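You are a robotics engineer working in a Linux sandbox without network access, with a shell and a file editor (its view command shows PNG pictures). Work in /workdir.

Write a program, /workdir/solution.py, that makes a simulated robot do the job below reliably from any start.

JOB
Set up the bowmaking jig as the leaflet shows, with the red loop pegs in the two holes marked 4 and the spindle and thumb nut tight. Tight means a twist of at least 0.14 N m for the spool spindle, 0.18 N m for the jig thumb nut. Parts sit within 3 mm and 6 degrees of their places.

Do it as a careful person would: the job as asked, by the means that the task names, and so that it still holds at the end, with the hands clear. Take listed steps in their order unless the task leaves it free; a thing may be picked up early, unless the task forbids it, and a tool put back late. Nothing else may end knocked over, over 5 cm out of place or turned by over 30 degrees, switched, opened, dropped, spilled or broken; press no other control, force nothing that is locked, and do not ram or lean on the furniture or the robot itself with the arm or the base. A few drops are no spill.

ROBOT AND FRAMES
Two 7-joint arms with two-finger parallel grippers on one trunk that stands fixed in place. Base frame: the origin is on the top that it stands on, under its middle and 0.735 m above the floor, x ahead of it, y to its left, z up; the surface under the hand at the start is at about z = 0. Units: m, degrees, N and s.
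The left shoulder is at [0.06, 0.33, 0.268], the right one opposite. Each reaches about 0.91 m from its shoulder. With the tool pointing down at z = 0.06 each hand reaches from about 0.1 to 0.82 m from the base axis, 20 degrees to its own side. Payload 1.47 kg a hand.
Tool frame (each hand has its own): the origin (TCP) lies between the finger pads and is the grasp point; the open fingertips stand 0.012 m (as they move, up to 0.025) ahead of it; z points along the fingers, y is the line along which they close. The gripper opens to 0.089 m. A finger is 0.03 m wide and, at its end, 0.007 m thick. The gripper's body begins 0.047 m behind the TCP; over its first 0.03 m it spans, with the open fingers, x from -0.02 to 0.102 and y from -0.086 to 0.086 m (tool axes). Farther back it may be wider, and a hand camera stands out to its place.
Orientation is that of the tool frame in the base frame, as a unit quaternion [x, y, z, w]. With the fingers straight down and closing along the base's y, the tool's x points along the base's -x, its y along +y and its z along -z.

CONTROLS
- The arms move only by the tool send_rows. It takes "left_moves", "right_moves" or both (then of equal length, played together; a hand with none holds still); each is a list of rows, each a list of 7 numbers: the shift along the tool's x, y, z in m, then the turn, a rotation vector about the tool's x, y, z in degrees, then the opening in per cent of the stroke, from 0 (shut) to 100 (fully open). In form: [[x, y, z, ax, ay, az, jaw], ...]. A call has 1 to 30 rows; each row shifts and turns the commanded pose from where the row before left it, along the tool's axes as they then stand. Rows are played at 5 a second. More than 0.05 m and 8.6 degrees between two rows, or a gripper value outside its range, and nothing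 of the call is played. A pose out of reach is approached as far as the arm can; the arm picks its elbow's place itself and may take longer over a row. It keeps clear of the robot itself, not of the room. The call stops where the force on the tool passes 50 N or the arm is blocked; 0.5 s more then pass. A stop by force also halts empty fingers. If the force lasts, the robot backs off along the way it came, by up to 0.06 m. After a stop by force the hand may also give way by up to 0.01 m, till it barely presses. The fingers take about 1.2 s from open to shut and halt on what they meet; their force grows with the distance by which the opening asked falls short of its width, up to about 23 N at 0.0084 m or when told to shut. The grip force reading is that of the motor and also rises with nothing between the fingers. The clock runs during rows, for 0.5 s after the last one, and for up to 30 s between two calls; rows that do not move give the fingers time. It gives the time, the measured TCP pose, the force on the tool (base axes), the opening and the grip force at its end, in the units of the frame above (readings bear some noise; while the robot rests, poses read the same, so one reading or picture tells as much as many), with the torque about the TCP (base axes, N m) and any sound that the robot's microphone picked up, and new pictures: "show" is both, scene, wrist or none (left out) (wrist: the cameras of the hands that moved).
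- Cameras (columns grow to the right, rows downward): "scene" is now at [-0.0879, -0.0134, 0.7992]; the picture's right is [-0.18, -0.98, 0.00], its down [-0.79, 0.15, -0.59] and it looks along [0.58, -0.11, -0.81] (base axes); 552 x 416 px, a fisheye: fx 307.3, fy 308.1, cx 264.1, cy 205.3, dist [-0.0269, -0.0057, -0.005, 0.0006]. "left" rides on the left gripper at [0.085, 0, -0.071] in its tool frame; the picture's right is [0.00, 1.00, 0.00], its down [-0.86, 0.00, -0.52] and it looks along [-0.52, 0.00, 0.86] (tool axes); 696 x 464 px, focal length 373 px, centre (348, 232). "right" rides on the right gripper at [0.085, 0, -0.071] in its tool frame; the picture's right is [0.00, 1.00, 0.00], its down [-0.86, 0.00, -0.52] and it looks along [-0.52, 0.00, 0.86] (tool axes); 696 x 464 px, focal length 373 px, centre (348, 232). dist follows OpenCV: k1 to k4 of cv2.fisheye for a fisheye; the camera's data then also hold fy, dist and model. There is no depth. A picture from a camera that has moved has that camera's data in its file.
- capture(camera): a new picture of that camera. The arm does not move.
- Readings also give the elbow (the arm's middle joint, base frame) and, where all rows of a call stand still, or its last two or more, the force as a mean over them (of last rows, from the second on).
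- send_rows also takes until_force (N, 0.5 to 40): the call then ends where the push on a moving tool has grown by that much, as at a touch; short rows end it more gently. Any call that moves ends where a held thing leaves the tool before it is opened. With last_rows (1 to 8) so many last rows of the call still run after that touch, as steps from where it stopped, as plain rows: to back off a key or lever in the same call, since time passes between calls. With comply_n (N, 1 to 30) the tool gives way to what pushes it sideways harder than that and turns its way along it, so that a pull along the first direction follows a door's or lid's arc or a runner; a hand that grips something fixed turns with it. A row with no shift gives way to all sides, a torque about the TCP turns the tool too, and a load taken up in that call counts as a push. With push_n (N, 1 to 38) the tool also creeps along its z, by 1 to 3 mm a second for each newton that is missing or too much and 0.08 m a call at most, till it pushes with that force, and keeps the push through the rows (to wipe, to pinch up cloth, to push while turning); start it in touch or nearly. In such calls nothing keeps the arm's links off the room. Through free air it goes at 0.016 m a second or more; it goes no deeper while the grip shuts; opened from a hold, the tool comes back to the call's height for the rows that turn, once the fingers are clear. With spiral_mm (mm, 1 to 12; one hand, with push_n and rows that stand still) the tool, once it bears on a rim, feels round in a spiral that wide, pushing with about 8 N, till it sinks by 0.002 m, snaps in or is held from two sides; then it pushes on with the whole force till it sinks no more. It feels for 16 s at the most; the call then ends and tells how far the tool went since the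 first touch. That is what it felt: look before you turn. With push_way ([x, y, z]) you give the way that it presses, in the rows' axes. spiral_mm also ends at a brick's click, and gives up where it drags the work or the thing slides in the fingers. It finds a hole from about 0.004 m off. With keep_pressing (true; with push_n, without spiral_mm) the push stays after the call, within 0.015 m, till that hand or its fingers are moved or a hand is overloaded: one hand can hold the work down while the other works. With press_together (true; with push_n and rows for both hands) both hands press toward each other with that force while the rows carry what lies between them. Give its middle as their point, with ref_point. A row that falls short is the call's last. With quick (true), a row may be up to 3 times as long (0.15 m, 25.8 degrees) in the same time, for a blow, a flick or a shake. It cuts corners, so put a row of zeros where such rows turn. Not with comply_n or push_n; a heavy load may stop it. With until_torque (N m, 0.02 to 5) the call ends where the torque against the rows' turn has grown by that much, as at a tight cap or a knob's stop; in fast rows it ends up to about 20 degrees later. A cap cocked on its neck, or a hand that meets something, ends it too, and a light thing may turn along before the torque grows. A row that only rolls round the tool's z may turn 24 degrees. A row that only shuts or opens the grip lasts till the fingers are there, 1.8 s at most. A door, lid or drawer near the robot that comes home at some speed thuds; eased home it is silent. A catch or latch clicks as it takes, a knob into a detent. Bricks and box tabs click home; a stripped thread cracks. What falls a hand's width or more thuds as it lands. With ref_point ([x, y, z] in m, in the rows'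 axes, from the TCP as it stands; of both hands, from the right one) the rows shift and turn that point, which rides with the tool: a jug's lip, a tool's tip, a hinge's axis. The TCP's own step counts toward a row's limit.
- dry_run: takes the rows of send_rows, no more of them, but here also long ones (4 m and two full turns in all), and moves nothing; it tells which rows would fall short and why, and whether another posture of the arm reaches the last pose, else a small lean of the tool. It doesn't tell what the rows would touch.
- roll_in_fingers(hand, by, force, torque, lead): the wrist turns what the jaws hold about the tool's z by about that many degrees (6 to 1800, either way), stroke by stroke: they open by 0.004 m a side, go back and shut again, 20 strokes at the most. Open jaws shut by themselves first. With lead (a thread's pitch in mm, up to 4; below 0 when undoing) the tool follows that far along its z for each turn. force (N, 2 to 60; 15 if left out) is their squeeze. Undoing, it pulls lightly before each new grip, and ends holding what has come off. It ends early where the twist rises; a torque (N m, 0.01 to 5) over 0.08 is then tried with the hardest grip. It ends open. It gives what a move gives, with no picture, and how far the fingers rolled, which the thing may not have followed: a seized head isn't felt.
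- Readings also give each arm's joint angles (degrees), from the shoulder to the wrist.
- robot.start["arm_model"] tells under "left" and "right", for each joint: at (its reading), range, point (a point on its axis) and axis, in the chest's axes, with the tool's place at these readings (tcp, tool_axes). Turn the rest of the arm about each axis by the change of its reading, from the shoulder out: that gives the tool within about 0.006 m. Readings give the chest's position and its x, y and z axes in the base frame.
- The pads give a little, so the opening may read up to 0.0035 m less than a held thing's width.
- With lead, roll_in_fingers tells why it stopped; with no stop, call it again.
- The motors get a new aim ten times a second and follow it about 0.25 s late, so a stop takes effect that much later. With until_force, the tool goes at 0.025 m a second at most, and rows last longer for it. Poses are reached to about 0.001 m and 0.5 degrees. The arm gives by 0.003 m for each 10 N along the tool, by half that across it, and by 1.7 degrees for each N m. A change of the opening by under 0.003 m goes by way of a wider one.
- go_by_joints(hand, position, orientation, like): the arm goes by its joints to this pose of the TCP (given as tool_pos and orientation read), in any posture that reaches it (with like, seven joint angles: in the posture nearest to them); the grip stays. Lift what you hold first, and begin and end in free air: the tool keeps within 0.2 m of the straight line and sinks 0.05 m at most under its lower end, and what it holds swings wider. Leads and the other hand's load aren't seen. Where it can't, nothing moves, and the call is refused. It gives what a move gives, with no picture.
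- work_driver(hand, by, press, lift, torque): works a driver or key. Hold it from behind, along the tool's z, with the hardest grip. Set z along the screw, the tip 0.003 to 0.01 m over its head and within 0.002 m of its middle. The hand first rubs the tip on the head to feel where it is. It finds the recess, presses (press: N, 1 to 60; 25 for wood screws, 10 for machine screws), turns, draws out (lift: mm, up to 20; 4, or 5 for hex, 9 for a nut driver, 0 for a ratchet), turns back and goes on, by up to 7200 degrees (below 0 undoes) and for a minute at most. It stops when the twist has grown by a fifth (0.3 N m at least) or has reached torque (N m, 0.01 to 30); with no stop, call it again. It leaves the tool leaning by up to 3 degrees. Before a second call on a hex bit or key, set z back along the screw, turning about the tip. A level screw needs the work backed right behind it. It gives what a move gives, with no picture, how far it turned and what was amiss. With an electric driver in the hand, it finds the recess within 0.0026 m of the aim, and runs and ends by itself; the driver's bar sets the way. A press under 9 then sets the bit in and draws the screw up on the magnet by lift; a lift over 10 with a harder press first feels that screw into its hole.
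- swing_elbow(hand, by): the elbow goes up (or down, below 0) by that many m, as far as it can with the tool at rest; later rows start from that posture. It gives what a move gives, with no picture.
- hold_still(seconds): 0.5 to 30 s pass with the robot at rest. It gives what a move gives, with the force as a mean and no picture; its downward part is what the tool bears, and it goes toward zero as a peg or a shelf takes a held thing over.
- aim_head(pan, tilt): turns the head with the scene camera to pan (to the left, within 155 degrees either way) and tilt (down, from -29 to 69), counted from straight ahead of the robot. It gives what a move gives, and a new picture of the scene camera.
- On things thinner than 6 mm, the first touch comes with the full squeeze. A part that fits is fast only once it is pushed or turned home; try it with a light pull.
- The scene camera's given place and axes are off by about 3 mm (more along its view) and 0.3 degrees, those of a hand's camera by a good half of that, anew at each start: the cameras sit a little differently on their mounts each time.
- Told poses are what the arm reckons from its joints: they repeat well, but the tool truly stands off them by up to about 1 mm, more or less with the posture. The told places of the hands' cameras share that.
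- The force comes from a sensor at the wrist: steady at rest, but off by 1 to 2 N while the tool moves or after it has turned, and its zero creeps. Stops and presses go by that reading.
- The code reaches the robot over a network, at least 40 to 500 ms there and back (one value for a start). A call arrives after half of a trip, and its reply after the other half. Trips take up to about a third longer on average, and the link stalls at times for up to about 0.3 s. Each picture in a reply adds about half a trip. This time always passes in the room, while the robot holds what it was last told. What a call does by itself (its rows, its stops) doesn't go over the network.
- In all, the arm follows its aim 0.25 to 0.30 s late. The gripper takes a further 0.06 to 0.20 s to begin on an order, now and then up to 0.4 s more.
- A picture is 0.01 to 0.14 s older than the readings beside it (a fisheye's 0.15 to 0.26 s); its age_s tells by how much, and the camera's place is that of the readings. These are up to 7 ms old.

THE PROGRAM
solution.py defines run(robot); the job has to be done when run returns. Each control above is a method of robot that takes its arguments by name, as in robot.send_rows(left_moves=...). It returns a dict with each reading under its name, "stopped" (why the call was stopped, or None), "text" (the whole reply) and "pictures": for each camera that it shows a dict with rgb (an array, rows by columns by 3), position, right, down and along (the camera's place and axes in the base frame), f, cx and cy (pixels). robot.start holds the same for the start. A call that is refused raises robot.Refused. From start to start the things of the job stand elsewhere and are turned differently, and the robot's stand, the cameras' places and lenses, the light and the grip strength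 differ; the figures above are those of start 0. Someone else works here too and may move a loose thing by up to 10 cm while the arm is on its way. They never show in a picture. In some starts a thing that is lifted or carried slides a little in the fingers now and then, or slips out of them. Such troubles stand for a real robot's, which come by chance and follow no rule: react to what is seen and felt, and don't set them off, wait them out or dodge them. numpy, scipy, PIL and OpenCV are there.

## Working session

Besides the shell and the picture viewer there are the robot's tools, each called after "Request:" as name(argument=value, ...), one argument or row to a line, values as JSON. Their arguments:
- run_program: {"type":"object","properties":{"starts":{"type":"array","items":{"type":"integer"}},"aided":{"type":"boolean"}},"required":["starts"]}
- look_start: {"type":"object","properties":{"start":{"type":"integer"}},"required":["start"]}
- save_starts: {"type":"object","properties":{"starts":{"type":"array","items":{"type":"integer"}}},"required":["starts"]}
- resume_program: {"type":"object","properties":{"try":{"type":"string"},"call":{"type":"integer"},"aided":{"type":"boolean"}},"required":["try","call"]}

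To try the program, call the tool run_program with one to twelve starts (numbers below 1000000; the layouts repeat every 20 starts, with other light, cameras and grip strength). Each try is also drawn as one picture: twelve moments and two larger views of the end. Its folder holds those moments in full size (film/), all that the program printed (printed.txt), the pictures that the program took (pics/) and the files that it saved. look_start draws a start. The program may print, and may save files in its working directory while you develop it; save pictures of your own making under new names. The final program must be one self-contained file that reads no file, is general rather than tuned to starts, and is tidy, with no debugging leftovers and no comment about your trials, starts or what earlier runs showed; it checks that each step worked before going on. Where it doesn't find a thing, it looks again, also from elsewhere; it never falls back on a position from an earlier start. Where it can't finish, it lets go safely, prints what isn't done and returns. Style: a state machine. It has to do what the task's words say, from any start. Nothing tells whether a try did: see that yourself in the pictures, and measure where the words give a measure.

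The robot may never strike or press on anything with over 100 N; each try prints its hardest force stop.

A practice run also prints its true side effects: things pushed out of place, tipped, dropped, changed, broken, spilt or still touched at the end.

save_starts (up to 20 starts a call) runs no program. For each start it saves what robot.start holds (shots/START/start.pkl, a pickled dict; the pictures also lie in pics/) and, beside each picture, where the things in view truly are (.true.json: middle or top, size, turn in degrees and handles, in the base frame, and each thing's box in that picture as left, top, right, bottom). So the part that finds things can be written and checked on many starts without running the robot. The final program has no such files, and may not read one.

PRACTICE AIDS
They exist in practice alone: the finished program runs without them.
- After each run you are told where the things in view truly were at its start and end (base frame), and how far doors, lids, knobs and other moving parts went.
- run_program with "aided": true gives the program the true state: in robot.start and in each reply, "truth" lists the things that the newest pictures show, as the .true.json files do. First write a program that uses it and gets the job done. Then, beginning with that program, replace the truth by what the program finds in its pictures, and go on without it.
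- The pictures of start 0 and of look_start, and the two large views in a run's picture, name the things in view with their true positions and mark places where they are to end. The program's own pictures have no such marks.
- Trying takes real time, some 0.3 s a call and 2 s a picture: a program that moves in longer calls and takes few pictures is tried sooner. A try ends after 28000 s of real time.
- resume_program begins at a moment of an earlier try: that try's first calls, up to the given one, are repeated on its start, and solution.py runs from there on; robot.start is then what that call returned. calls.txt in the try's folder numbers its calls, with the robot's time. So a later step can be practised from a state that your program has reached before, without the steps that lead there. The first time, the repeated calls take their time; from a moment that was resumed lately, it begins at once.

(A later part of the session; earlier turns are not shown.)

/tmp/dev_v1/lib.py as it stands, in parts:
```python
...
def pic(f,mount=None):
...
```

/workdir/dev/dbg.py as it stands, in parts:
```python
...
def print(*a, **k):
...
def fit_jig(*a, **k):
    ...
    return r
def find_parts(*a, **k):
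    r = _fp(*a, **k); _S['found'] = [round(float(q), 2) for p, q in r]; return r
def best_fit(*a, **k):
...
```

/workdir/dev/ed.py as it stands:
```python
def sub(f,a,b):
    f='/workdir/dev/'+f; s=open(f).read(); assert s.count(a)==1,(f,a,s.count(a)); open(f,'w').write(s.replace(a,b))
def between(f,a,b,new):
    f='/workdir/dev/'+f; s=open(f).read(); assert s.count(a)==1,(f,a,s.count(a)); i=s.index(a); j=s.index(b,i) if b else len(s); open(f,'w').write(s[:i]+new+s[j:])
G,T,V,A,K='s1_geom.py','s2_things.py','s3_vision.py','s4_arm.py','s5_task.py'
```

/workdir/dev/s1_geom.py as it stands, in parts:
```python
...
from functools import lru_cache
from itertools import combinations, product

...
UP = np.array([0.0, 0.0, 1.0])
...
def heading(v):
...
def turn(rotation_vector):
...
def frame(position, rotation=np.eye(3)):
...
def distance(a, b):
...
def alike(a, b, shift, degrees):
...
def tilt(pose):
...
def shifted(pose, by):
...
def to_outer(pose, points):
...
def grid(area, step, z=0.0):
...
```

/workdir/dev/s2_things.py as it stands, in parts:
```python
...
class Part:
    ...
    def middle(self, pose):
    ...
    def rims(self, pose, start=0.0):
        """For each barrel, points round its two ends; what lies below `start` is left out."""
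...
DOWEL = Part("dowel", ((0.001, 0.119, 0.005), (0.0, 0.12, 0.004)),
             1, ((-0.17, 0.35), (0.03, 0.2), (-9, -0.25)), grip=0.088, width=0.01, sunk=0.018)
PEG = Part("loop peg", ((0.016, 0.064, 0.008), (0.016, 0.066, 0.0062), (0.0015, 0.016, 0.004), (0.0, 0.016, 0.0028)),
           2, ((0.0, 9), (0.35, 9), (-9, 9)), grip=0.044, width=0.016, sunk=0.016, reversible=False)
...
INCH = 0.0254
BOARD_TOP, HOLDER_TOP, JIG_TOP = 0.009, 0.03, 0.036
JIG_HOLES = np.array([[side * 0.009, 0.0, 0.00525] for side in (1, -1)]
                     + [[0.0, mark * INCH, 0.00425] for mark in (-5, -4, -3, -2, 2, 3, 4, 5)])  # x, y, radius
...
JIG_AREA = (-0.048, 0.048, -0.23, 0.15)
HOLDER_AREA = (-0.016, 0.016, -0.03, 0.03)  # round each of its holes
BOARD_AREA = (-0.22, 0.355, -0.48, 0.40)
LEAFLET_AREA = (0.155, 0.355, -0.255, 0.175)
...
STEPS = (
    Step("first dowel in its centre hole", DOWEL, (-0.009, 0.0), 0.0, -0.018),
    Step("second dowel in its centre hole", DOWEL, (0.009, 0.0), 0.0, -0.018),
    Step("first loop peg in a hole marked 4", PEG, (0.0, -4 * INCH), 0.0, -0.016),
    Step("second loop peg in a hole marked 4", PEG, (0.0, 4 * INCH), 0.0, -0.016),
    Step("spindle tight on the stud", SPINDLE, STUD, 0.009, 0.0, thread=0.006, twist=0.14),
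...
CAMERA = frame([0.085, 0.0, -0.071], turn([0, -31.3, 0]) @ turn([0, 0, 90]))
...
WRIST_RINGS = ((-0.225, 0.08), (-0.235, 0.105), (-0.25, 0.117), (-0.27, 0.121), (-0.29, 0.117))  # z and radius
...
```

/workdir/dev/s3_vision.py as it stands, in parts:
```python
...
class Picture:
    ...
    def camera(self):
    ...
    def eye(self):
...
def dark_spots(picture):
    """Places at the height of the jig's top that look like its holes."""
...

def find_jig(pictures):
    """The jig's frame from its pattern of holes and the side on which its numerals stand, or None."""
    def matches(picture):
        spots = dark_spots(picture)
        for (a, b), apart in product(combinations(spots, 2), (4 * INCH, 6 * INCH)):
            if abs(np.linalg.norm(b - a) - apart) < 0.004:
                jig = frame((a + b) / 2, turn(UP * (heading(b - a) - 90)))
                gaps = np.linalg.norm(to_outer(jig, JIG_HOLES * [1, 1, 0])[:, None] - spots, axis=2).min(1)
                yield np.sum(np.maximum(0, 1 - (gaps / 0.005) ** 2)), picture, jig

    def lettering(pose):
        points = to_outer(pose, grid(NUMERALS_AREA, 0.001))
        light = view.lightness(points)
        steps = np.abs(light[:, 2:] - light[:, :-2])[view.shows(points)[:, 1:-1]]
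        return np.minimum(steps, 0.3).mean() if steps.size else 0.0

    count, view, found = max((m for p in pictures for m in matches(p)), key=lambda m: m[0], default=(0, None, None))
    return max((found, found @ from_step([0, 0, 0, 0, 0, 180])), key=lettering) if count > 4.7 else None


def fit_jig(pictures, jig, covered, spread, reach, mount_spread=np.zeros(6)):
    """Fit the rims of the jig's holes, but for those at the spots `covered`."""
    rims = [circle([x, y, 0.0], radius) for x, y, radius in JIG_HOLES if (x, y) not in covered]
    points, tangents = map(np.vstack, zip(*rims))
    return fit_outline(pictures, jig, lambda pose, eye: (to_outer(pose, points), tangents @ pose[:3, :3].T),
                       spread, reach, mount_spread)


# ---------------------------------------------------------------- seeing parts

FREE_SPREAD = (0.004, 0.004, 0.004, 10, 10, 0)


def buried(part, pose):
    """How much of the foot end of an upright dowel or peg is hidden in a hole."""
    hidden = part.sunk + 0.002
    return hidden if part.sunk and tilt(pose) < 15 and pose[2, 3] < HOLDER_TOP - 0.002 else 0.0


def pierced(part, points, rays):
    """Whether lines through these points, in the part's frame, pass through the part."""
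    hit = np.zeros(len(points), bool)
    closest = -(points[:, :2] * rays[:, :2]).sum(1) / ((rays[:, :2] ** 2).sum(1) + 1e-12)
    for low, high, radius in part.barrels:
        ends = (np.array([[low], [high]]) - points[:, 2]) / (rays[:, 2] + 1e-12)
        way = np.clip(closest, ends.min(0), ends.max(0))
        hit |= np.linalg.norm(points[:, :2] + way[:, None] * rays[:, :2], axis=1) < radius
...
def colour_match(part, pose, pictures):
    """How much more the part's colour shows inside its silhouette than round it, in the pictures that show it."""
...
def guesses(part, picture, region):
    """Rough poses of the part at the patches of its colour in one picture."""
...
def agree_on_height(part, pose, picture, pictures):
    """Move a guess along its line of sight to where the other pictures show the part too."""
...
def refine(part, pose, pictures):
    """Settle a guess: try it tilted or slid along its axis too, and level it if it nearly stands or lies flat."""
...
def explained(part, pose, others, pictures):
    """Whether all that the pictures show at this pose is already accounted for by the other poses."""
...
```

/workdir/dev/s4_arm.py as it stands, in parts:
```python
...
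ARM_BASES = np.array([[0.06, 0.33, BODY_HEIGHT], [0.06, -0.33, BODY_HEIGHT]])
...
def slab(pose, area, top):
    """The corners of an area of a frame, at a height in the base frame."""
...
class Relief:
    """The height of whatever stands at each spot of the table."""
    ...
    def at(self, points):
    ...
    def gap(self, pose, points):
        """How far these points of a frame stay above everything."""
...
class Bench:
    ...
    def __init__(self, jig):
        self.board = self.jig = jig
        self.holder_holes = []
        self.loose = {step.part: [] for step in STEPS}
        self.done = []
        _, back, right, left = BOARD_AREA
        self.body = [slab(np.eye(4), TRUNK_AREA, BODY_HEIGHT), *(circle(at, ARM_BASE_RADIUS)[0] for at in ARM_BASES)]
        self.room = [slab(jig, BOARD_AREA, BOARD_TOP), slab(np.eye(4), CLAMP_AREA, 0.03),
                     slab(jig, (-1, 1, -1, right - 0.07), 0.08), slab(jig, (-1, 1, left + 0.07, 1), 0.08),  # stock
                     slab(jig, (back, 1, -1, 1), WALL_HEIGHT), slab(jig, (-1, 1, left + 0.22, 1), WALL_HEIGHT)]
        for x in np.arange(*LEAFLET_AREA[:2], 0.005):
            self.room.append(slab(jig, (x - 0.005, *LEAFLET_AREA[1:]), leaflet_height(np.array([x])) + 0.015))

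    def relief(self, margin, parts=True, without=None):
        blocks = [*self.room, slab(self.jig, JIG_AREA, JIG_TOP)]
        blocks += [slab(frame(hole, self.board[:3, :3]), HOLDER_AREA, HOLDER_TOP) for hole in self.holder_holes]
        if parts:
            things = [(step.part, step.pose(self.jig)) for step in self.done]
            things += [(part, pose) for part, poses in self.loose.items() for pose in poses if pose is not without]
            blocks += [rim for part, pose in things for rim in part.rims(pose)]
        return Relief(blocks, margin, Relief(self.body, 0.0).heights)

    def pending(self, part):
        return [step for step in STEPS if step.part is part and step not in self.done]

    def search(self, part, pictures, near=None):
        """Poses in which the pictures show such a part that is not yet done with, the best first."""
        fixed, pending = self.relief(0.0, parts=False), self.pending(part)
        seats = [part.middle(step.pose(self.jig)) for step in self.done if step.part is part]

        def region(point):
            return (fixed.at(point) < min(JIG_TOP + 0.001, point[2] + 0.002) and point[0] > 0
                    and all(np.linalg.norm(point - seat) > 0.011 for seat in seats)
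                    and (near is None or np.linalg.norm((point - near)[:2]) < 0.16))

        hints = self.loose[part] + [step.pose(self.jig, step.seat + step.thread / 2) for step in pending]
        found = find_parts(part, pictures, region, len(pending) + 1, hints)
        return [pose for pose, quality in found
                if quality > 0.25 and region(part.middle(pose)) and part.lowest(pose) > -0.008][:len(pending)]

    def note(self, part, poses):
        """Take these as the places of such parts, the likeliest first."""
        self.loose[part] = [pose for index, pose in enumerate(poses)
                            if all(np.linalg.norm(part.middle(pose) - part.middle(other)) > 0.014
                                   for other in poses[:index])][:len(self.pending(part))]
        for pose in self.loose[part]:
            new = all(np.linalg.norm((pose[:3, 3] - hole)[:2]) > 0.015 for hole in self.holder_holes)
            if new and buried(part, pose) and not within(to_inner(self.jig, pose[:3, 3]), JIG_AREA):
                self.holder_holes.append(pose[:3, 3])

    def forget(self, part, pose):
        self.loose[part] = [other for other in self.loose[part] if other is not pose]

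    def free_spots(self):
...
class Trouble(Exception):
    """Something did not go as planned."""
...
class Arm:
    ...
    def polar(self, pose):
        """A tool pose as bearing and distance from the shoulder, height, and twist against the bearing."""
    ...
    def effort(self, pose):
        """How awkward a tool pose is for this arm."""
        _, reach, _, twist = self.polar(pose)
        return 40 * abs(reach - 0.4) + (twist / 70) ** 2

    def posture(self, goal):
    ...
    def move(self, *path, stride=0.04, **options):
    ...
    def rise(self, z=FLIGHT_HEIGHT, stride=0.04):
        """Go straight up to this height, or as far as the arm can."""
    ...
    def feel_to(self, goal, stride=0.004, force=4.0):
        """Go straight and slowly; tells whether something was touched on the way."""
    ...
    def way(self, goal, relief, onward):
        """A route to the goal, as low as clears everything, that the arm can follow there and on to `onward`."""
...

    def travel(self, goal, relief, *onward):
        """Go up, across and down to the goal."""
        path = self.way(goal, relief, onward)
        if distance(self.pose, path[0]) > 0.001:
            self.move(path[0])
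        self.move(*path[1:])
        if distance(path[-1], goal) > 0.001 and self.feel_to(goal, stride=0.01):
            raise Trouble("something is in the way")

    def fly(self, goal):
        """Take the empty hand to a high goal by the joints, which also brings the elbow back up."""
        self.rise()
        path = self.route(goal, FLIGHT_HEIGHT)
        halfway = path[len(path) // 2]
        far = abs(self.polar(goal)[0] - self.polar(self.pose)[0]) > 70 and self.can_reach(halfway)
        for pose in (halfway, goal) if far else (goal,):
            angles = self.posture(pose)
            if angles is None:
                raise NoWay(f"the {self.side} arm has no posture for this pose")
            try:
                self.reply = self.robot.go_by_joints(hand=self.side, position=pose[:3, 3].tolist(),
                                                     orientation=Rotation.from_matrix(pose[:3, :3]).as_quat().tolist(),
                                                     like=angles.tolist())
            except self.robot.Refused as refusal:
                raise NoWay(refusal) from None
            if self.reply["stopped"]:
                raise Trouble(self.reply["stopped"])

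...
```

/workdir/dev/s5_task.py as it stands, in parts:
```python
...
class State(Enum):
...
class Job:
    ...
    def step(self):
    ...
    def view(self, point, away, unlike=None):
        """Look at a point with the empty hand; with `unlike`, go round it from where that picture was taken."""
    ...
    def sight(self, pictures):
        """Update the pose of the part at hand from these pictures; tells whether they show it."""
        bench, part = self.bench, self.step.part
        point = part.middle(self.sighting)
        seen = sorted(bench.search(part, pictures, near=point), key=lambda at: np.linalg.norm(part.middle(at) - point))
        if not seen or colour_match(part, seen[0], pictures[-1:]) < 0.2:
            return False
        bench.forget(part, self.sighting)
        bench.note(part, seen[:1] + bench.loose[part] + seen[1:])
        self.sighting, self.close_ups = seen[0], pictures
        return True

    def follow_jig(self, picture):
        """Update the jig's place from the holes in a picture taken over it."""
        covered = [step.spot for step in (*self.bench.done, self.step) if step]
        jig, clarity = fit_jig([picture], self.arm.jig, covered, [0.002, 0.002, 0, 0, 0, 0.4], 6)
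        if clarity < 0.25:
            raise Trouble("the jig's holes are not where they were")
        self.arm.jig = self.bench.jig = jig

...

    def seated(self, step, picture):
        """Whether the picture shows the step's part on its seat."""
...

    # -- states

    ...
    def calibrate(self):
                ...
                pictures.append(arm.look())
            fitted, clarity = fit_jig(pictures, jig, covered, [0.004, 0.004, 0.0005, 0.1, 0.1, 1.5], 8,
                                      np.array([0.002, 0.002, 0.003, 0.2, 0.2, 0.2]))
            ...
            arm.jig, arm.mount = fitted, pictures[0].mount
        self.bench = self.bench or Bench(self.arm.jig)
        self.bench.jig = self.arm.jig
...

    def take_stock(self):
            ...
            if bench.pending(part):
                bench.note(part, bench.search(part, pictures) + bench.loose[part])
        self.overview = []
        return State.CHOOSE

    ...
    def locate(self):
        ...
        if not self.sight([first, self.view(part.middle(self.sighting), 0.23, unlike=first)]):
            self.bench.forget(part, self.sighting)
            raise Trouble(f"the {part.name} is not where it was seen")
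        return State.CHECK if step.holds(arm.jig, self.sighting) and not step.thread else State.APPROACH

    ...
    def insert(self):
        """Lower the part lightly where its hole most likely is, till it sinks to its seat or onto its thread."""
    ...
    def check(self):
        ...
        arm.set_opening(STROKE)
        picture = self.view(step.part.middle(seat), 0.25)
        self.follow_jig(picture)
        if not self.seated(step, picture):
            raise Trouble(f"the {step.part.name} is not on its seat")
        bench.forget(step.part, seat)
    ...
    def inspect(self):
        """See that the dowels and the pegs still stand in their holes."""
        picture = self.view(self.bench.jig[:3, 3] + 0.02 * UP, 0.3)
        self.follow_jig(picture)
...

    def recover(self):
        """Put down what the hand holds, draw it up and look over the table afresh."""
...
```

```bash
cd /workdir; grep -n -A95 "CHOOSE spindle" runs/015_start26/log.txt | head -135 | cut -c1-210
```

```text
134:[447s c249] CHOOSE spindle
135-[447s c249]   plan ('left', 'yaw -4 tilt 56', 'grip', [-11.0, 0.0, 18.0], False, [0.241, -0.028, 0.009], 'yaw -90 tilt 45') 0.3s
136-[447s c249] LOCATE spindle
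137-[454s c255]   look p037 left [ 0.138 -0.13   0.195] J [ 48   2  32 121  -1  57 126]
138-[454s c256]   objection [ 0.063 -0.156  0.136] yaw 135 tilt 0 12 (row 6: the arm would meet the other arm; short by 0.01 m and 27.0 deg
139-[454s c257]   objection [ 0.063 -0.156  0.136] yaw 135 tilt 0 14 (row 9: the arm would meet the other arm; short by 0.003 m and 19.0 de
140-[454s c258]   objection [ 0.063 -0.156  0.136] yaw 135 tilt 0 14 (row 4: the arm would meet the other arm; short by 0.005 m and 27.0 de
141-[454s c258]   noway left hand would fall short: row 4, 5, 6, 7, 8, 9, 
142-[460s c262]   look p038 left [ 0.088 -0.18   0.141] J [ 52  10  38 126 -27  38  65]
143-[460s c262]   search spindle [0.51] ['[ 0.088 -0.181  0.01 ] t101 e-t [-0.1  1.1 -1.2] tilt 101'] 1.2s
144-[460s c262] APPROACH spindle
145-[460s c262]   plan ('left', 'yaw -3 tilt 56', 'grip', [-11.0, -0.0, 18.0], False, [0.241, -0.028, 0.009], 'yaw -90 tilt 45') 0.2s
146-[460s c263]   objection [ 0.075 -0.18   0.028] yaw -3 tilt 56 10 (row 10: the arm would meet the robot's body; short by 0.031 m and 0.0
147-[460s c264]   objection [ 0.075 -0.18   0.028] yaw -3 tilt 56 10 (row 10: the arm would meet the robot's body; short by 0.031 m and 0.0
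148-[460s c265]   objection [ 0.075 -0.18   0.028] yaw -3 tilt 56 10 (row 10: the arm would meet the robot's body; short by 0.031 m and 0.0
149-[460s c265]   noway left hand would fall short: row 10 (row 10: the ar
150-[460s c265]   plan ('left', 'yaw 177 tilt 41', 'grip', [11.0, 0.0, 24.0], False, [0.24, -0.108, 0.009], 'yaw -90 tilt 60') 0.4s
151-[460s c266]   objection [ 0.076 -0.18   0.034] yaw 177 tilt 41 13 (row 1: the arm would meet the other arm; short by 0.047 m and 0.0 deg
152-[460s c267]   objection [ 0.076 -0.18   0.034] yaw 177 tilt 41 13 (row 1: the arm would meet the other arm; short by 0.047 m and 0.0 deg
153-[460s c268]   objection [ 0.076 -0.18   0.034] yaw 177 tilt 41 13 (row 1: the arm would meet the other arm; short by 0.047 m and 0.0 deg
154-[460s c268]   noway left hand would fall short: row 1, 2, 3, 4, 5, 6, 
155-[460s c268]   plan ('left', 'yaw -3 tilt 11', 'grip', [0.0, 0.0, 21.0], False, [0.259, -0.08, 0.027], 'yaw -60 tilt 12') 0.2s
156-[460s c269]   objection [ 0.079 -0.18   0.029] yaw -3 tilt 11 9 (row 7: the arm would meet the robot's body; short by 0.009 m and 5.0 
157-[460s c270]   objection [ 0.079 -0.18   0.029] yaw -3 tilt 11 9 (row 7: the arm would meet the robot's body; short by 0.005 m and 6.0 
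158-[460s c271]   objection [ 0.079 -0.18   0.029] yaw -3 tilt 11 9 (row 4: the arm would meet the other arm; short by 0.011 m and 12.0 de
159-[460s c271]   noway left hand would fall short: row 4, 5, 6, 7, 8, 9 (
160-[460s c271]   plan ('left', 'yaw 177 tilt 11', 'grip', [-0.0, 0.0, 21.0], False, [0.241, -0.085, 0.027], 'yaw 90 tilt 12') 0.2s
161-[460s c272]   objection [ 0.079 -0.18   0.029] yaw 177 tilt 11 13 (row 1: the arm would meet the other arm; short by 0.028 m and 0.0 deg
162-[460s c273]   objection [ 0.079 -0.18   0.029] yaw 177 tilt 11 13 (row 1: the arm would meet the other arm; short by 0.028 m and 0.0 deg
163-[460s c274]   objection [ 0.079 -0.18   0.029] yaw 177 tilt 11 13 (row 1: the arm would meet the other arm; short by 0.028 m and 0.0 deg
164-[460s c274]   noway left hand would fall short: row 1, 2, 3, 4, 5, 6, 
165-[460s c274]   plan ('left', 'yaw -3 tilt 19', 'grip', [11.0, 0.0, 18.0], False, [0.259, -0.08, 0.027], 'yaw -60 tilt 18') 0.3s
166-[460s c275]   objection [ 0.079 -0.18   0.029] yaw -3 tilt 19 9 (row 5: the arm would meet the other arm; short by 0.01 m and 6.0 degr
167-[460s c276]   objection [ 0.079 -0.18   0.029] yaw -3 tilt 19 9 (row 7: the arm would meet the other arm; short by 0.012 m and 18.0 de
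168-[460s c277]   objection [ 0.079 -0.18   0.029] yaw -3 tilt 19 9 (row 3: the arm would meet the other arm; short by 0.007 m and 10.0 de
169-[460s c277]   noway left hand would fall short: row 3, 4, 5, 6, 7, 8, 
170-[460s c277]   plan ('left', 'yaw 177 tilt 19', 'grip', [-11.0, 0.0, 18.0], False, [0.222, -0.08, 0.027], 'yaw 60 tilt 18') 0.4s
171-[460s c278]   objection [ 0.079 -0.18   0.029] yaw 177 tilt 19 13 (row 1: the arm would meet the other arm; short by 0.018 m and 0.0 deg
172-[460s c279]   objection [ 0.079 -0.18   0.029] yaw 177 tilt 19 13 (row 1: the arm would meet the other arm; short by 0.018 m and 0.0 deg
173-[460s c280]   objection [ 0.079 -0.18   0.029] yaw 177 tilt 19 13 (row 1: the arm would meet the other arm; short by 0.018 m and 0.0 deg
174-[460s c280]   noway left hand would fall short: row 1, 2, 3, 4, 5, 6, 
175-[460s c280]   plan None 0.1s
176:[460s c280] CHOOSE spindle
177-[460s c280]   plan ('right', 'yaw 177 tilt 41', 'grip', [11.0, 0.0, 24.0], False, [0.5, -0.289, 0.009], 'yaw 0 tilt 60') 0.5s
178-[472s c283] LOCATE spindle
179-[479s c289]   look p039 right [ 0.139 -0.132  0.196] J [ 66 -56   1 164   2  72  22]
180-[484s c293]   look p040 right [ 0.063 -0.156  0.134] J [ 96 -68  -9 178  -9  70 -39]
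181-[484s c293]   search spindle [0.5] ['[ 0.089 -0.18   0.011] t101 e-t [1.  1.7 0.2] tilt 101'] 1.1s
182-[484s c293] APPROACH spindle
183-[484s c293]   plan ('right', 'yaw 176 tilt 41', 'grip', [11.0, 0.0, 22.0], False, [0.5, -0.289, 0.009], 'yaw 0 tilt 60') 0.5s
184-[484s c294]   objection [ 0.078 -0.18   0.034] yaw 176 tilt 41 9 (row 9: the arm would meet the robot's body; short by 0.016 m and 0.0 
185-[484s c295]   objection [ 0.078 -0.18   0.034] yaw 176 tilt 41 9 (row 9: the arm would meet the robot's body; short by 0.016 m and 0.0 
186-[484s c296]   objection [ 0.078 -0.18   0.034] yaw 176 tilt 41 9 (row 9: the arm would meet the robot's body; short by 0.016 m and 0.0 
187-[484s c296]   noway right hand would fall short: row 9 (row 9: the arm
188-[484s c296]   plan ('right', 'yaw -4 tilt 34', 'grip', [11.0, 0.0, 18.0], False, [0.511, -0.367, 0.027], 'yaw -30 tilt 34') 0.4s
189-[492s c298] PICK spindle
190-[493s c300]   look p041 right [ 0.086 -0.18   0.068] J [ 81 -44 -50 178  -8  57  56]
191-[493s c300]   search spindle [0.43] ['[ 0.089 -0.181  0.011] t101 e-t [ 1.1  1.5 -0.1] tilt 101'] 3.4s
192-[505s c305]   shut 0.012 28.0
193-[508s c307] SET_DOWN spindle
194-[520s c313]   touch [ 0.8 -0.2  8.3] z 0.0402 foot [ 131.5 -214.3   -8.3] F [-0.1  0.4  0.5]
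195:[523s c315] CHOOSE spindle
196-[523s c315]   plan ('left', 'yaw -30 tilt 56', 'grip', [-11.0, -0.0, 15.0], False, [0.261, -0.008, 0.009], 'yaw -90 tilt 45') 0.8s
197-[530s c317] LOCATE spindle
198-[537s c322]   look p042 left [ 0.378 -0.29   0.181] J [  63   39    4   74  -13   56 -138]
199-[549s c327]   look p043 left [ 0.48  -0.283  0.132] J [ 70  60 -37  53  44  66 127]
200-[549s c327]   search spindle [0.65] ['[ 0.479 -0.348  0.019] t101 e-t [ 0.5  1.2 -1.2] tilt 101'] 1.2s
201-[549s c327] APPROACH spindle
202-[549s c327]   plan ('left', 'yaw -31 tilt 56', 'grip', [-11.0, 0.0, 18.0], False, [0.261, -0.008, 0.009], 'yaw -90 tilt 45') 0.4s
203-[555s c329] PICK spindle
204-[556s c331]   look p044 left [ 0.468 -0.341  0.075] J [ 97  71 -50  82  12  -1  48]
205-[556s c331]   search spindle [0.59] ['[ 0.479 -0.348  0.019] t101 e-t [ 0.4  1.4 -1. ] tilt 101'] 2.7s
206-[564s c333]   touch [ 0.2 -1.   5.8] z 0.0489 foot None F [0.3 0.4 0.4]
207-[564s c333] PRINT PICK: the fingers met something on the way down
208-[564s c333] RECOVER spindle
209-[567s c335] SURVEY spindle
210-[573s c339]   look p045 left [0.46 0.27 0.32] J [ 16 -18   1 122 -15  73  80]
211-[576s c342]   look p046 left [0.28 0.27 0.32] J [ 33 -52  -1 144 -16  89  92]
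212-[579s c345]   look p047 left [0.36 0.08 0.32] J [ 46 -14   2 117 -14  82 110]
213-[590s c351]   look p048 right [ 0.46 -0.27  0.32] J [ 15 -18   1 122 -15  73  80]
214-[593s c354]   look p049 right [ 0.28 -0.27  0.32] J [ 33 -52  -1 144 -16  89  93]
215-[596s c357]   look p050 right [ 0.36  -0.081  0.32 ] J [ 46 -14   2 117 -14  82 111]
216-[596s c357] TAKE_STOCK spindle
217-[596s c357]   search spindle [0.56, 0.17] ['[ 0.48  -0.347  0.017] t101 e-t [ 1.3  1.8 -3.2] tilt 101'] 5.9s
218-[596s c357]   search spool [0.55] ['[ 0.356 -0.273  0.03 ] t0 e-t [ 0.6  1.6 -0.3] tilt 0'] 4.0s
219-[596s c357]   search washer [0.62, 0.05] ['[0.265 0.234 0.014] t0 e-t [ 0.4  1.8 -0. ] tilt 0'] 4.6s
220-[596s c357]   search thumb nut [0.52] ['[ 0.241 -0.217  0.015] t0 e-t [ 0.2  1.8 -0.3] tilt 0'] 2.0s
221:[596s c357] CHOOSE spindle
222-[596s c357]   plan ('right', 'yaw -31 tilt 4', 'grip', [0.0, -0.0, 21.0], False, [0.279, 0.044, 0.027], 'yaw 60 tilt 4') 0.5s
223-[596s c357] LOCATE spindle
224-[622s c362]   look p051 right [ 0.53  -0.297  0.202] J [ 14   2 -10 119   0  59 -41]
225-[627s c366]   look p052 right [ 0.505 -0.372  0.143] J [  9   2 -15 130   0  48  40]
226-[627s c366]   search spindle [0.55] ['[ 0.48  -0.347  0.02 ] t101 e-t [ 0.8  1.8 -0.5] tilt 101'] 1.2s
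227-[627s c366] APPROACH spindle
228-[627s c366]   plan ('right', 'yaw -31 tilt 11', 'grip', [-0.0, -0.0, 21.0], False, [0.279, 0.004, 0.027], 'yaw 60 tilt 12') 0.9s
229-[631s c368] PICK spindle
230-[632s c370]   look p053 right [ 0.472 -0.343  0.078] J [ 11   0 -12 148 -15  23  44]
231-[632s c370]   search spindle [0.55] ['[ 0.48  -0.348  0.019] t101 e-t [ 1.   1.4 -0.6] tilt 101'] 1.5s
232-[645s c378]   shut 0.0116 27.7
233-[648s c380] SET_DOWN spindle
234-[662s c386]   touch [0.2 0.6 7.7] z 0.0388 foot [-101.4  157.5   -9. ] F [-0.4  0.1  0.8]
235:[666s c388] CHOOSE spindle
236-[666s c388]   plan ('left', 'yaw -120 tilt 42', 'grip', [11.0, -0.0, 22.0], False, [0.24, -0.128, 0.009], 'yaw -90 tilt 60') 0.5s
237-[673s c391] LOCATE spindle
238-[678s c396]   look p054 left [0.311 0.023 0.206] J [ 48 -13   3 134   0  58  96]
239-[683s c400]   look p055 left [ 0.285 -0.053  0.146] J [ 54   1   5 130   0  49  14]
240-[683s c400]   search spindle [0.59] ['[ 0.261 -0.026  0.02 ] t101 e-t [ 0.2  1.4 -0. ] tilt 101'] 1.9s
241-[683s c400] APPROACH spindle
242-[683s c400]   plan ('left', 'yaw -120 tilt 41', 'grip', [11.0, 0.0, 22.0], False, [0.24, -0.128, 0.009], 'yaw -90 tilt 60') 0.6s
243-[689s c402] PICK spindle
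244-[690s c404]   look p056 left [ 0.256 -0.035  0.076] J [ 67  26  11 113 -32  78 -25]
245-[690s c404]   search spindle [0.59, 0.07] ['[ 0.261 -0.026  0.019] t101 e-t [ 0.4  1.2 -0.5] tilt 101'] 3.8s
246-[702s c409]   shut 0.0116 27.6
247-[705s c411] SET_DOWN spindle
248-[718s c417]   touch [ 0.  -0.1  6.4] z 0.0509 foot [-139.7   26.5  -28.5] F [ 0.  -0.3  0.6]
249:[721s c419] CHOOSE spindle
250-[721s c419]   plan ('right', 'yaw 45 tilt 0', 'grip', [-0.0, 0.0, 12.0], True, [0.381, -0.153, 0.036], 'yaw -0 tilt 0') 1.4s
251-[728s c422] LOCATE spindle
252-[739s c429]   look p057 right [ 0.292 -0.078  0.232] J [ 48 -25   0 141   0  64   3]
253-[744s c433]   look p058 right [ 0.215 -0.103  0.172] J [ 68 -37 -12 158  -8  59 -72]
254-[744s c433]   search spindle [0.6] ['[ 0.241 -0.126  0.047] t0 e-t [0.4 2.1 0.2] tilt 0'] 1.0s
255-[744s c433] APPROACH spindle
256-[744s c433]   plan ('right', 'yaw 45 tilt 0', 'grip', [0.0, 0.0, 12.0], True, [0.381, -0.153, 0.036], 'yaw -0 tilt 0') 1.5s
257-[750s c435] PICK spindle
258-[751s c437]   look p059 right [ 0.241 -0.126  0.123] J [ 45 -31   4 164   2  47   2]
259-[751s c437]   search spindle [0.53] ['[ 0.241 -0.126  0.047] t0 e-t [0.4 1.9 0.5] tilt 0'] 1.5s
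260-[765s c445]   shut 0.0116 27.5
261-[768s c447] MEASURE spindle
262-[772s c451]   look p060 right [ 0.382 -0.162  0.125] J [ 27 -11   0 147   0  44  27]
263-[772s c451]   jig 0.64 [381.   31.4  36. ] -0.25
264-[778s c453]   touch [ 0.8  0.1 12.7] z 0.1 foot [ 0.7 -9.9  9.7] F [0.3 0.2 0.4]
265-[780s c456]   look p061 right [ 0.382 -0.163  0.103] J [ 27  -8   0 149   0  40  27]
266-[780s c456]   held [-1.7 -0.5 54.9] lean 0.7 e-t [0.4 1.  0.8] tilt 0
267-[780s c456]   jig 0.67 [381.4  31.5  36. ] -0.25
268-[780s c456] INSERT spindle
```

```bash
cd /workdir/dev; mkdir -p bak; cp s?_*.py dbg.py bak/; python3 - <<'E'
from ed import *
# holders as part of the station
sub(T,'''HOLDER_AREA = (-0.016, 0.016, -0.03, 0.03)  # round each of its holes
''','''HOLDER_HOLES = {DOWEL: ((0.0505, 0.22), (0.0505, 0.28)), PEG: ((-0.1195, 0.09), (-0.1195, 0.15))}
HOLDER_AREA = (-0.016, 0.016, -0.03, 0.03)  # round each of its holes
''')
sub(A,'''        self.holder_holes = []
''','')
sub(A,'''        for x in np.arange(*LEAFLET_AREA[:2], 0.005):
''','''        for x, y in chain(*HOLDER_HOLES.values()):
            self.room.append(slab(jig, np.add(HOLDER_AREA, (x, x, y, y)), HOLDER_TOP))
        for x in np.arange(*LEAFLET_AREA[:2], 0.005):
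''')
sub(G,'from itertools import combinations, product','from itertools import chain, combinations, product')
between(A,'    def relief(self, margin, parts=True','    def forget(self','''    def relief(self, margin, parts=True, without=None):
        """The heights of all things. Of the part at the pose `without`, only what juts out past its grip counts."""
        blocks = [*self.room, slab(self.jig, JIG_AREA, JIG_TOP)]
        things = [(step.part, step.pose(self.jig)) for step in self.done]
        things += [(part, pose) for part, poses in self.loose.items() for pose in poses]
        for part, pose in things if parts else ():
            blocks += [rim for rim, (_, _, radius) in zip(part.rims(pose), part.barrels)
                       if pose is not without or radius > part.width]
        return Relief(blocks, margin, Relief(self.body, 0.0).heights)

    def pending(self, part):
        return [step for step in STEPS if step.part is part and step not in self.done]

    def search(self, part, pictures, expected=None):
        """Note and return where the pictures show parts of this kind that are not yet done with.

        With `expected`, only the surroundings of that pose are searched, and what is seen takes its place.
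        """
        fixed, pending = self.relief(0.0, parts=False), self.pending(part)
        seats = [part.middle(step.pose(self.jig)) for step in self.done if step.part is part]

        def region(point):
            return (fixed.at(point) < min(JIG_TOP + 0.001, point[2] + 0.002) and point[0] > 0
                    and all(np.linalg.norm(point - seat) > 0.011 for seat in seats)
                    and (expected is None or np.linalg.norm((point - expected[:3, 3])[:2]) < 0.18))

        def possible(pose):
            depth = -fixed.gap(pose, np.linspace(0, part.length, 13)[:, None] * UP)
            return region(part.middle(pose)) and depth < 0.008 + part.sunk * (tilt(pose) < 15)

        self.forget(part, expected)
        hints = self.loose[part] + [step.pose(self.jig, step.seat + step.thread / 2) for step in pending]
        hints += [frame(to_outer(self.board, np.array([x, y, HOLDER_TOP - JIG_TOP - part.sunk])))
                  for x, y in HOLDER_HOLES.get(part, ())]
        hints += [] if expected is None else [expected]
        found = find_parts(part, pictures, region, possible, len(pending) + 1, hints)
        sure, seen = ([pose for pose, quality in found if quality > least][:len(pending)] for least in (0.4, 0.25))
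        self.note(part, sure + self.loose[part] + seen)
        return seen

    def note(self, part, poses):
        """Take these as the places of such parts, the likeliest first."""
        self.loose[part] = [pose for index, pose in enumerate(poses)
                            if all(np.linalg.norm(part.middle(pose) - part.middle(other)) > 0.014
                                   for other in poses[:index])][:len(self.pending(part))]

''')
between(V,'def find_parts(',None,'''def find_parts(part, pictures, region, possible, count, hints):
    """Up to `count` possible poses in which the pictures show such a part, as (pose, quality), the best first."""
    rough = [agree_on_height(part, pose, picture, pictures)
             for picture in pictures for pose in guesses(part, picture, region)]
    rough += [(colour_match(part, pose, pictures), pose) for pose in hints]
    rough = [pose for score, pose in sorted(rough, key=lambda r: -r[0]) if score > 0.15 and possible(pose)]
    fits = [best_fit(part, [pose], pictures, FREE_SPREAD) for pose in rough[:4 + 4 * count]]
    found = []
    for pose, _ in sorted(fits, key=lambda fit: -fit[1]):
        others = [other for other, _ in found]
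        if len(found) < count and not explained(part, pose, others, pictures):
            pose, quality = refine(part, pose, pictures)
            if possible(pose) and not explained(part, pose, others, pictures):
                found.append((pose, quality))
    return sorted(found, key=lambda fit: -fit[1])


''')
between(K,'        bench, part = self.bench, self.step.part\n        point = part.middle(self.sighting)','    def follow_jig','''        bench, part = self.bench, self.step.part
        seen = min(bench.search(part, pictures, self.sighting), default=None,
                   key=lambda pose: np.linalg.norm(part.middle(pose) - part.middle(self.sighting)))
        if seen is None or colour_match(part, seen, pictures[-1:]) < 0.2:
            return False
        bench.note(part, [seen] + bench.loose[part])
        self.sighting, self.close_ups = seen, pictures
        return True

''')
sub(K,'''                bench.note(part, bench.search(part, pictures) + bench.loose[part])
''','''                bench.search(part, pictures)
''')
sub(K,'''            self.bench.forget(part, self.sighting)
            raise Trouble(f"the {part.name} is not where it was seen")''','''            raise Trouble(f"the {part.name} is not where it was seen")''')
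# guarded travel
between(A,'    def travel(self','    def fly(','''    def travel(self, goal, relief, *onward):
        """Go up, across and down to the goal, and back off from anything that is touched on the way."""
        path = self.way(goal, relief, onward)
        if distance(self.pose, path[0]) > 0.001:
            self.move(path[0])
        if self.move(*path[1:], until_force=6):
            reached = np.argmin([distance(self.pose, pose) for pose in path])
            self.move(path[max(0, reached - 1)])
            self.rise()
            raise Trouble("something is in the way across")
        if distance(path[-1], goal) > 0.001 and self.feel_to(goal, stride=0.01):
            raise Trouble("something is in the way down")

''')
# crowding
sub(A,'''        """How awkward a tool pose is for this arm."""
        _, reach, _, twist = self.polar(pose)
        return 40 * abs(reach - 0.4) + (twist / 70) ** 2
''','''        """How awkward a tool pose is for this arm: far out, close in, twisted or crowded by the robot itself."""
        _, reach, _, twist = self.polar(pose)
        bulges = to_outer(pose, np.array([CAMERA[:3, 3], UP * WRIST_RINGS[2][0]]))
        room = np.linalg.norm(bulges[:, None, :2] - [*ARM_BASES[:, :2], (0.0, 0.0)], axis=2)
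        return 40 * abs(reach - 0.4) + (twist / 70) ** 2 + 120 * np.maximum(0, 0.22 - room).sum()
''')
# second view in checks
between(K,'    def seated(self','    # -- states','''    def seated(self, step, pictures):
        """Whether the pictures show the step's part on its seat."""
        seat = step.pose(self.arm.jig)
        starts = [shifted(seat, UP * rise) for rise in (0.0, 0.005, 0.01)]
        pose, quality = best_fit(step.part, starts, pictures, [0.0004, 0.0004, 0.003, 0.5, 0.5, 0], 0.002)
        return quality > 0.2 and distance(pose, seat) < 0.003

    def unseated(self, steps, point, away):
        """Those steps whose parts are off their seats. What one view leaves in doubt, a second one decides."""
        pictures = []
        while steps and len(pictures) < 2:
            pictures.append(self.view(point, away, *pictures))
            self.follow_jig(pictures[-1])
            steps = [step for step in steps if not self.seated(step, pictures)]
        return steps

''')
sub(K,'''        picture = self.view(step.part.middle(seat), 0.25)
        self.follow_jig(picture)
        if not self.seated(step, picture):
''','''        if self.unseated([step], step.part.middle(seat), 0.25):
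''')
between(K,'        picture = self.view(self.bench.jig[:3, 3] + 0.02 * UP, 0.3)','    def recover','''        astray = self.unseated([step for step in STEPS if step.part.sunk], self.bench.jig[:3, 3] + 0.02 * UP, 0.3)
        self.bench.done = [step for step in STEPS if step not in astray]
        if astray:
            raise Trouble(f"a {astray[0].part.name} is no longer on its seat")
        return State.FINISH

''')
# calibration
between(V,'def find_jig(pictures)','    def lettering','''def holes_matched(jig, spots, tolerance):
    """How many of the jig's holes fall on these spots."""
    gaps = np.linalg.norm(to_outer(jig, JIG_HOLES * [1, 1, 0])[:, None] - spots, axis=2).min(1)
    return np.sum(np.maximum(0, 1 - (gaps / tolerance) ** 2))


def find_jig(pictures):
    """The jig's frame from its pattern of holes and the side on which its numerals stand, or None."""
    def matches(picture):
        spots = dark_spots(picture)
        for (a, b), apart in product(combinations(spots, 2), (4 * INCH, 6 * INCH)):
            if abs(np.linalg.norm(b - a) - apart) < 0.004:
                jig = frame((a + b) / 2, turn(UP * (heading(b - a) - 90)))
                yield holes_matched(jig, spots, 0.005), picture, jig

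''')
sub(V,'''                       spread, reach, mount_spread)


# ---------------------------------------------------------------- seeing parts''','''                       spread, reach, mount_spread)


def jig_offset(picture, jig):
    """How far beside its expected place the picture shows the jig's holes."""
    spots, shifts = dark_spots(picture), grid((-0.012, 0.0121, -0.012, 0.0121), 0.001).reshape(-1, 3)
    return max(shifts, key=lambda shift: holes_matched(shifted(jig, shift), spots, 0.004)) if len(spots) else 0 * UP


def fit_jig_and_mount(pictures, jig, covered):
    """Fit the jig to views from all round, and correct their camera's mount; the worst view gives the clarity."""
    offsets = np.array([jig_offset(picture, jig) for picture in pictures])
    error = np.mean([(offsets.mean(0) - offset) @ p.camera[:3, :3] for offset, p in zip(offsets, pictures)], axis=0)
    for picture in pictures:
        picture.mount = picture.mount @ frame(error)
    jig, _ = fit_jig(pictures, shifted(jig, offsets.mean(0)), covered, [0.003, 0.003, 0.0005, 0.1, 0.1, 1.5], 5,
                     np.array([0.002, 0.002, 0.003, 0.2, 0.2, 0.2]))
    return jig, min(fit_jig([picture], jig, covered, np.zeros(6), 1.0)[1] for picture in pictures)


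# ---------------------------------------------------------------- seeing parts''')
between(K,'            fitted, clarity = fit_jig(pictures','        self.bench = self.bench or','''            fitted, clarity = fit_jig_and_mount(pictures, jig, covered)
            if clarity < 0.25:
                raise Trouble("the jig is not where it was seen")
            arm.jig, arm.mount = fitted, pictures[0].mount
        if not alike(*(arm.jig for arm in self.arms), 0.004, 1.0):
            raise Trouble("the two hands see the jig in different places")
''')
E
cat > t/cal.py <<'E'
import sys; sys.path.insert(0,'/workdir/dev')
from lib import *
out={}
for r in sorted(glob.glob('/workdir/runs/01[35]_start*')):
    P=[pic(f'{r}/p{i:03}.pkl') for i in range(1,13)]
    rough=find_jig(P[:6]); t=[t for p in P for t in p.d['truth'] if t['name']=='bowmaking jig'][0]; tj=np.array([t['centre'][0],t['centre'][1]+.04,.036])
    s=r[-12:]+f" rough {((rough[:3,3]-tj)*1000).round(1)[:2]}"
    for ps in (P[6:9],P[9:12]):
        t0=time.time(); j0,c0=fit_jig(ps,rough,[],[0.004,0.004,0.0005,0.1,0.1,1.5],8,np.array([0.002,0.002,0.003,0.2,0.2,0.2])); m0=ps[0].mount
        for p in ps: p.mount=np.eye(4)
        j,c=fit_jig_and_mount(ps,rough,[]); out[r,ps[0].d['side']]=(j,ps[0].mount)
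        s+=f" | {ps[0].d['side'][0]} old {c0:.2f} {((j0[:3,3]-tj)*1000).round(1)[:2]} new {c:.2f} {((j[:3,3]-tj)*1000).round(1)} m {(ps[0].mount[:3,3]*1000).round(1)}"
    print(s,flush=True)
pickle.dump(out,open('/workdir/dev/cal.pk','wb'))
E
python3 t/cal.py
```

```text
/013_start11 rough [-0.7  2.1] | l old 0.81 [-0.3  0.1] new 0.81 [-0.3  0.1  0. ] m [-1.2 -1.7  0.2] | r old 0.81 [-0.2  1.3] new 0.80 [-0.2  1.3  0. ] m [ 1.3 -0.2  0.3]
/013_start16 rough [-0. -0.] | l old 0.66 [-1.   0.4] new 0.62 [-1.   0.4  0. ] m [1.2 0.4 1.8] | r old 0.84 [-1.8 -0.3] new 0.84 [-1.8 -0.2 -0.1] m [-1.8  1.3 -1.6]
/013_start19 rough [-2.4 -0.1] | l old 0.82 [1.2 0.9] new 0.81 [ 1.2  0.9 -0.1] m [ 0.3  0.3 -4.4] | r old 0.79 [0.1 1. ] new 0.78 [ 0.1  1.  -0. ] m [-0.6 -1.2 -0.7]
s/013_start2 rough [0.4 1.7] | l old 0.83 [0.8 0.5] new 0.82 [0.8 0.4 0. ] m [ 2.8 -0.3  0.7] | r old 0.66 [1.  0.4] new 0.64 [ 1.   0.4 -0.1] m [-0.1  1.8 -2. ]
/013_start21 rough [1.2 0.9] | l old 0.58 [0.1 0.5] new 0.55 [0.1 0.5 0.1] m [0.6 0.8 2.2] | r old 0.57 [0.6 1.3] new 0.55 [0.5 1.3 0.1] m [ 1.8 -0.7  2.9]
/013_start27 rough [-0.2 -2.9] | l old 0.82 [ 0.5 -0.8] new 0.82 [ 0.5 -0.8  0.1] m [-1.4 -0.9  1.8] | r old 0.71 [ 1.  -1.8] new 0.69 [ 1.  -1.8 -0. ] m [-0.1 -0.  -1.6]
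s/013_start3 rough [-1.   0.2] | l old 0.75 [ 0.1 -1. ] new 0.73 [ 0.1 -1.   0. ] m [ 0.3 -0.6  0.6] | r old 0.69 [-1. -0.] new 0.68 [-1.  -0.1 -0.1] m [ 2.5 -0.1 -4.2]
/013_start33 rough [-2.1 -0.2] | l old 0.77 [-0.4 -0.1] new 0.77 [-0.4 -0.1  0.1] m [1.4 0.  2.4] | r old 0.83 [-0.4  0.2] new 0.82 [-0.4  0.2  0. ] m [ 0.8 -0.9  0.1]
s/013_start4 rough [ 0.4 -0.4] | l old 0.74 [1.7 0.1] new 0.72 [1.7 0.1 0.1] m [-0.1 -0.8  2.4] | r old 0.81 [1.2 0.1] new 0.80 [1.2 0.1 0. ] m [-0.5  0.3  1.5]
s/013_start5 rough [-3.1  1.2] | l old 0.75 [-1.4  0.7] new 0.74 [-1.3  0.6  0. ] m [-1.   1.1  0.5] | r old 0.82 [-2.   0.6] new 0.81 [-2.   0.6  0. ] m [ 0.2 -0.5  0.3]
s/013_start6 rough [ 0.5 -1.5] | l old 0.68 [ 0.4 -0.8] new 0.66 [ 0.4 -0.7 -0. ] m [-0.5  0.5 -0.2] | r old 0.67 [-1.3  1.7] new 0.66 [-1.3  1.7 -0. ] m [-0.7  0.2 -1.6]
s/013_start8 rough [-0.8  1.8] | l old 0.75 [-0.6 -0.9] new 0.74 [-0.6 -0.9 -0. ] m [ 0.7  1.1 -1. ] | r old 0.80 [-1.3 -0.1] new 0.78 [-1.3 -0.1  0.1] m [ 1.  -0.5  2. ]
/015_start10 rough [ 0.5 -1.7] | l old 0.52 [0.1 1.3] new 0.47 [ 0.1  1.3 -0.1] m [-0.3 -0.7 -5.1] | r old 0.62 [0.7 0.2] new 0.61 [ 0.4  0.5 -0.1] m [-1.6  1.  -2.5]
/015_start12 rough [0.5 0.7] | l old 0.75 [0.7 0.6] new 0.75 [ 0.7  0.6 -0.1] m [-1.1 -0.1 -5.3] | r old 0.76 [-0.4  0.7] new 0.75 [-0.4  0.7  0. ] m [1.7 0.8 2.2]
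/015_start14 rough [ 0.3 -1.1] | l old 0.77 [ 0.5 -0.7] new 0.76 [ 0.5 -0.6  0. ] m [ 0.1 -1.1 -0.7] | r old 0.59 [ 0.8 -0.1] new 0.58 [ 0.8 -0.1  0. ] m [-2.1  0.6  1.7]
/015_start15 rough [ 0.8 -1.7] | l old 0.84 [ 0.6 -0.9] new 0.83 [ 0.6 -0.9 -0. ] m [-0.2  0.2 -1.5] | r old 0.61 [ 1.1 -0.8] new 0.60 [ 1.1 -0.8 -0. ] m [-0.5  1.4  0.9]
/015_start24 rough [0.6 2.4] | l old 0.76 [ 0.9 -0.1] new 0.73 [ 0.9 -0.1  0.1] m [-1.2  0.3  3.3] | r old 0.67 [1.4 1. ] new 0.65 [ 1.4  1.1 -0. ] m [ 2.1  0.2 -0.7]
/015_start26 rough [-0.8  3. ] | l old 0.76 [0.6 1.1] new 0.75 [ 0.6  1.1 -0. ] m [ 0.8 -0.5 -1.4] | r old 0.67 [1.  1.6] new 0.66 [1.  1.6 0.1] m [-0.9  1.3  2.8]
/015_start31 rough [-2.4 -0.1] | l old 0.76 [-1.1  0. ] new 0.75 [-1.1  0.  -0. ] m [ 0.8 -1.9 -1.4] | r old 0.77 [-0.3 -0.2] new 0.76 [-0.3 -0.2  0. ] m [-0.2 -1.2 -0.6]
/015_start36 rough [-0.6 -1. ] | l old 0.82 [-0.1  0.1] new 0.81 [-0.1  0.1 -0. ] m [-0.7 -1.2 -1.1] | r old 0.80 [ 1.4 -0.9] new 0.80 [ 1.4 -0.9  0.1] m [ 0.7 -0.6  2.7]
/015_start41 rough [ 2.7 -3.4] | l old 0.82 [-0.  -0.3] new 0.81 [-0.  -0.3 -0.1] m [-1.2  1.  -1.7] | r old 0.31 [ 3.9 -2.2] new 0.62 [ 0.2 -0.1 -0. ] m [-2.6  2.5  0.2]
/015_start53 rough [-2.6 -2.2] | l old 0.55 [-0.2  0.1] new 0.51 [-0.3  0.2 -0. ] m [-2.  -1.2 -2.7] | r old 0.80 [-0.  -1.4] new 0.79 [-0.  -1.4 -0.1] m [ 0.7  0.3 -3.5]
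s/015_start7 rough [1.1 1.8] | l old 0.79 [0.9 0.5] new 0.79 [0.9 0.5 0. ] m [ 1.3 -0.2 -0.2] | r old 0.64 [1.1 0.8] new 0.63 [1.2 0.8 0.1] m [ 2.2 -1.8  3.5]
s/015_start9 rough [-0.6  0.1] | l old 0.72 [0.9 0.4] new 0.71 [ 0.9  0.4 -0. ] m [ 0.2 -0.8 -1.1] | r old 0.70 [1.3 0.1] new 0.69 [ 1.3  0.1 -0. ] m [ 0.5  0.1 -0.2]
```

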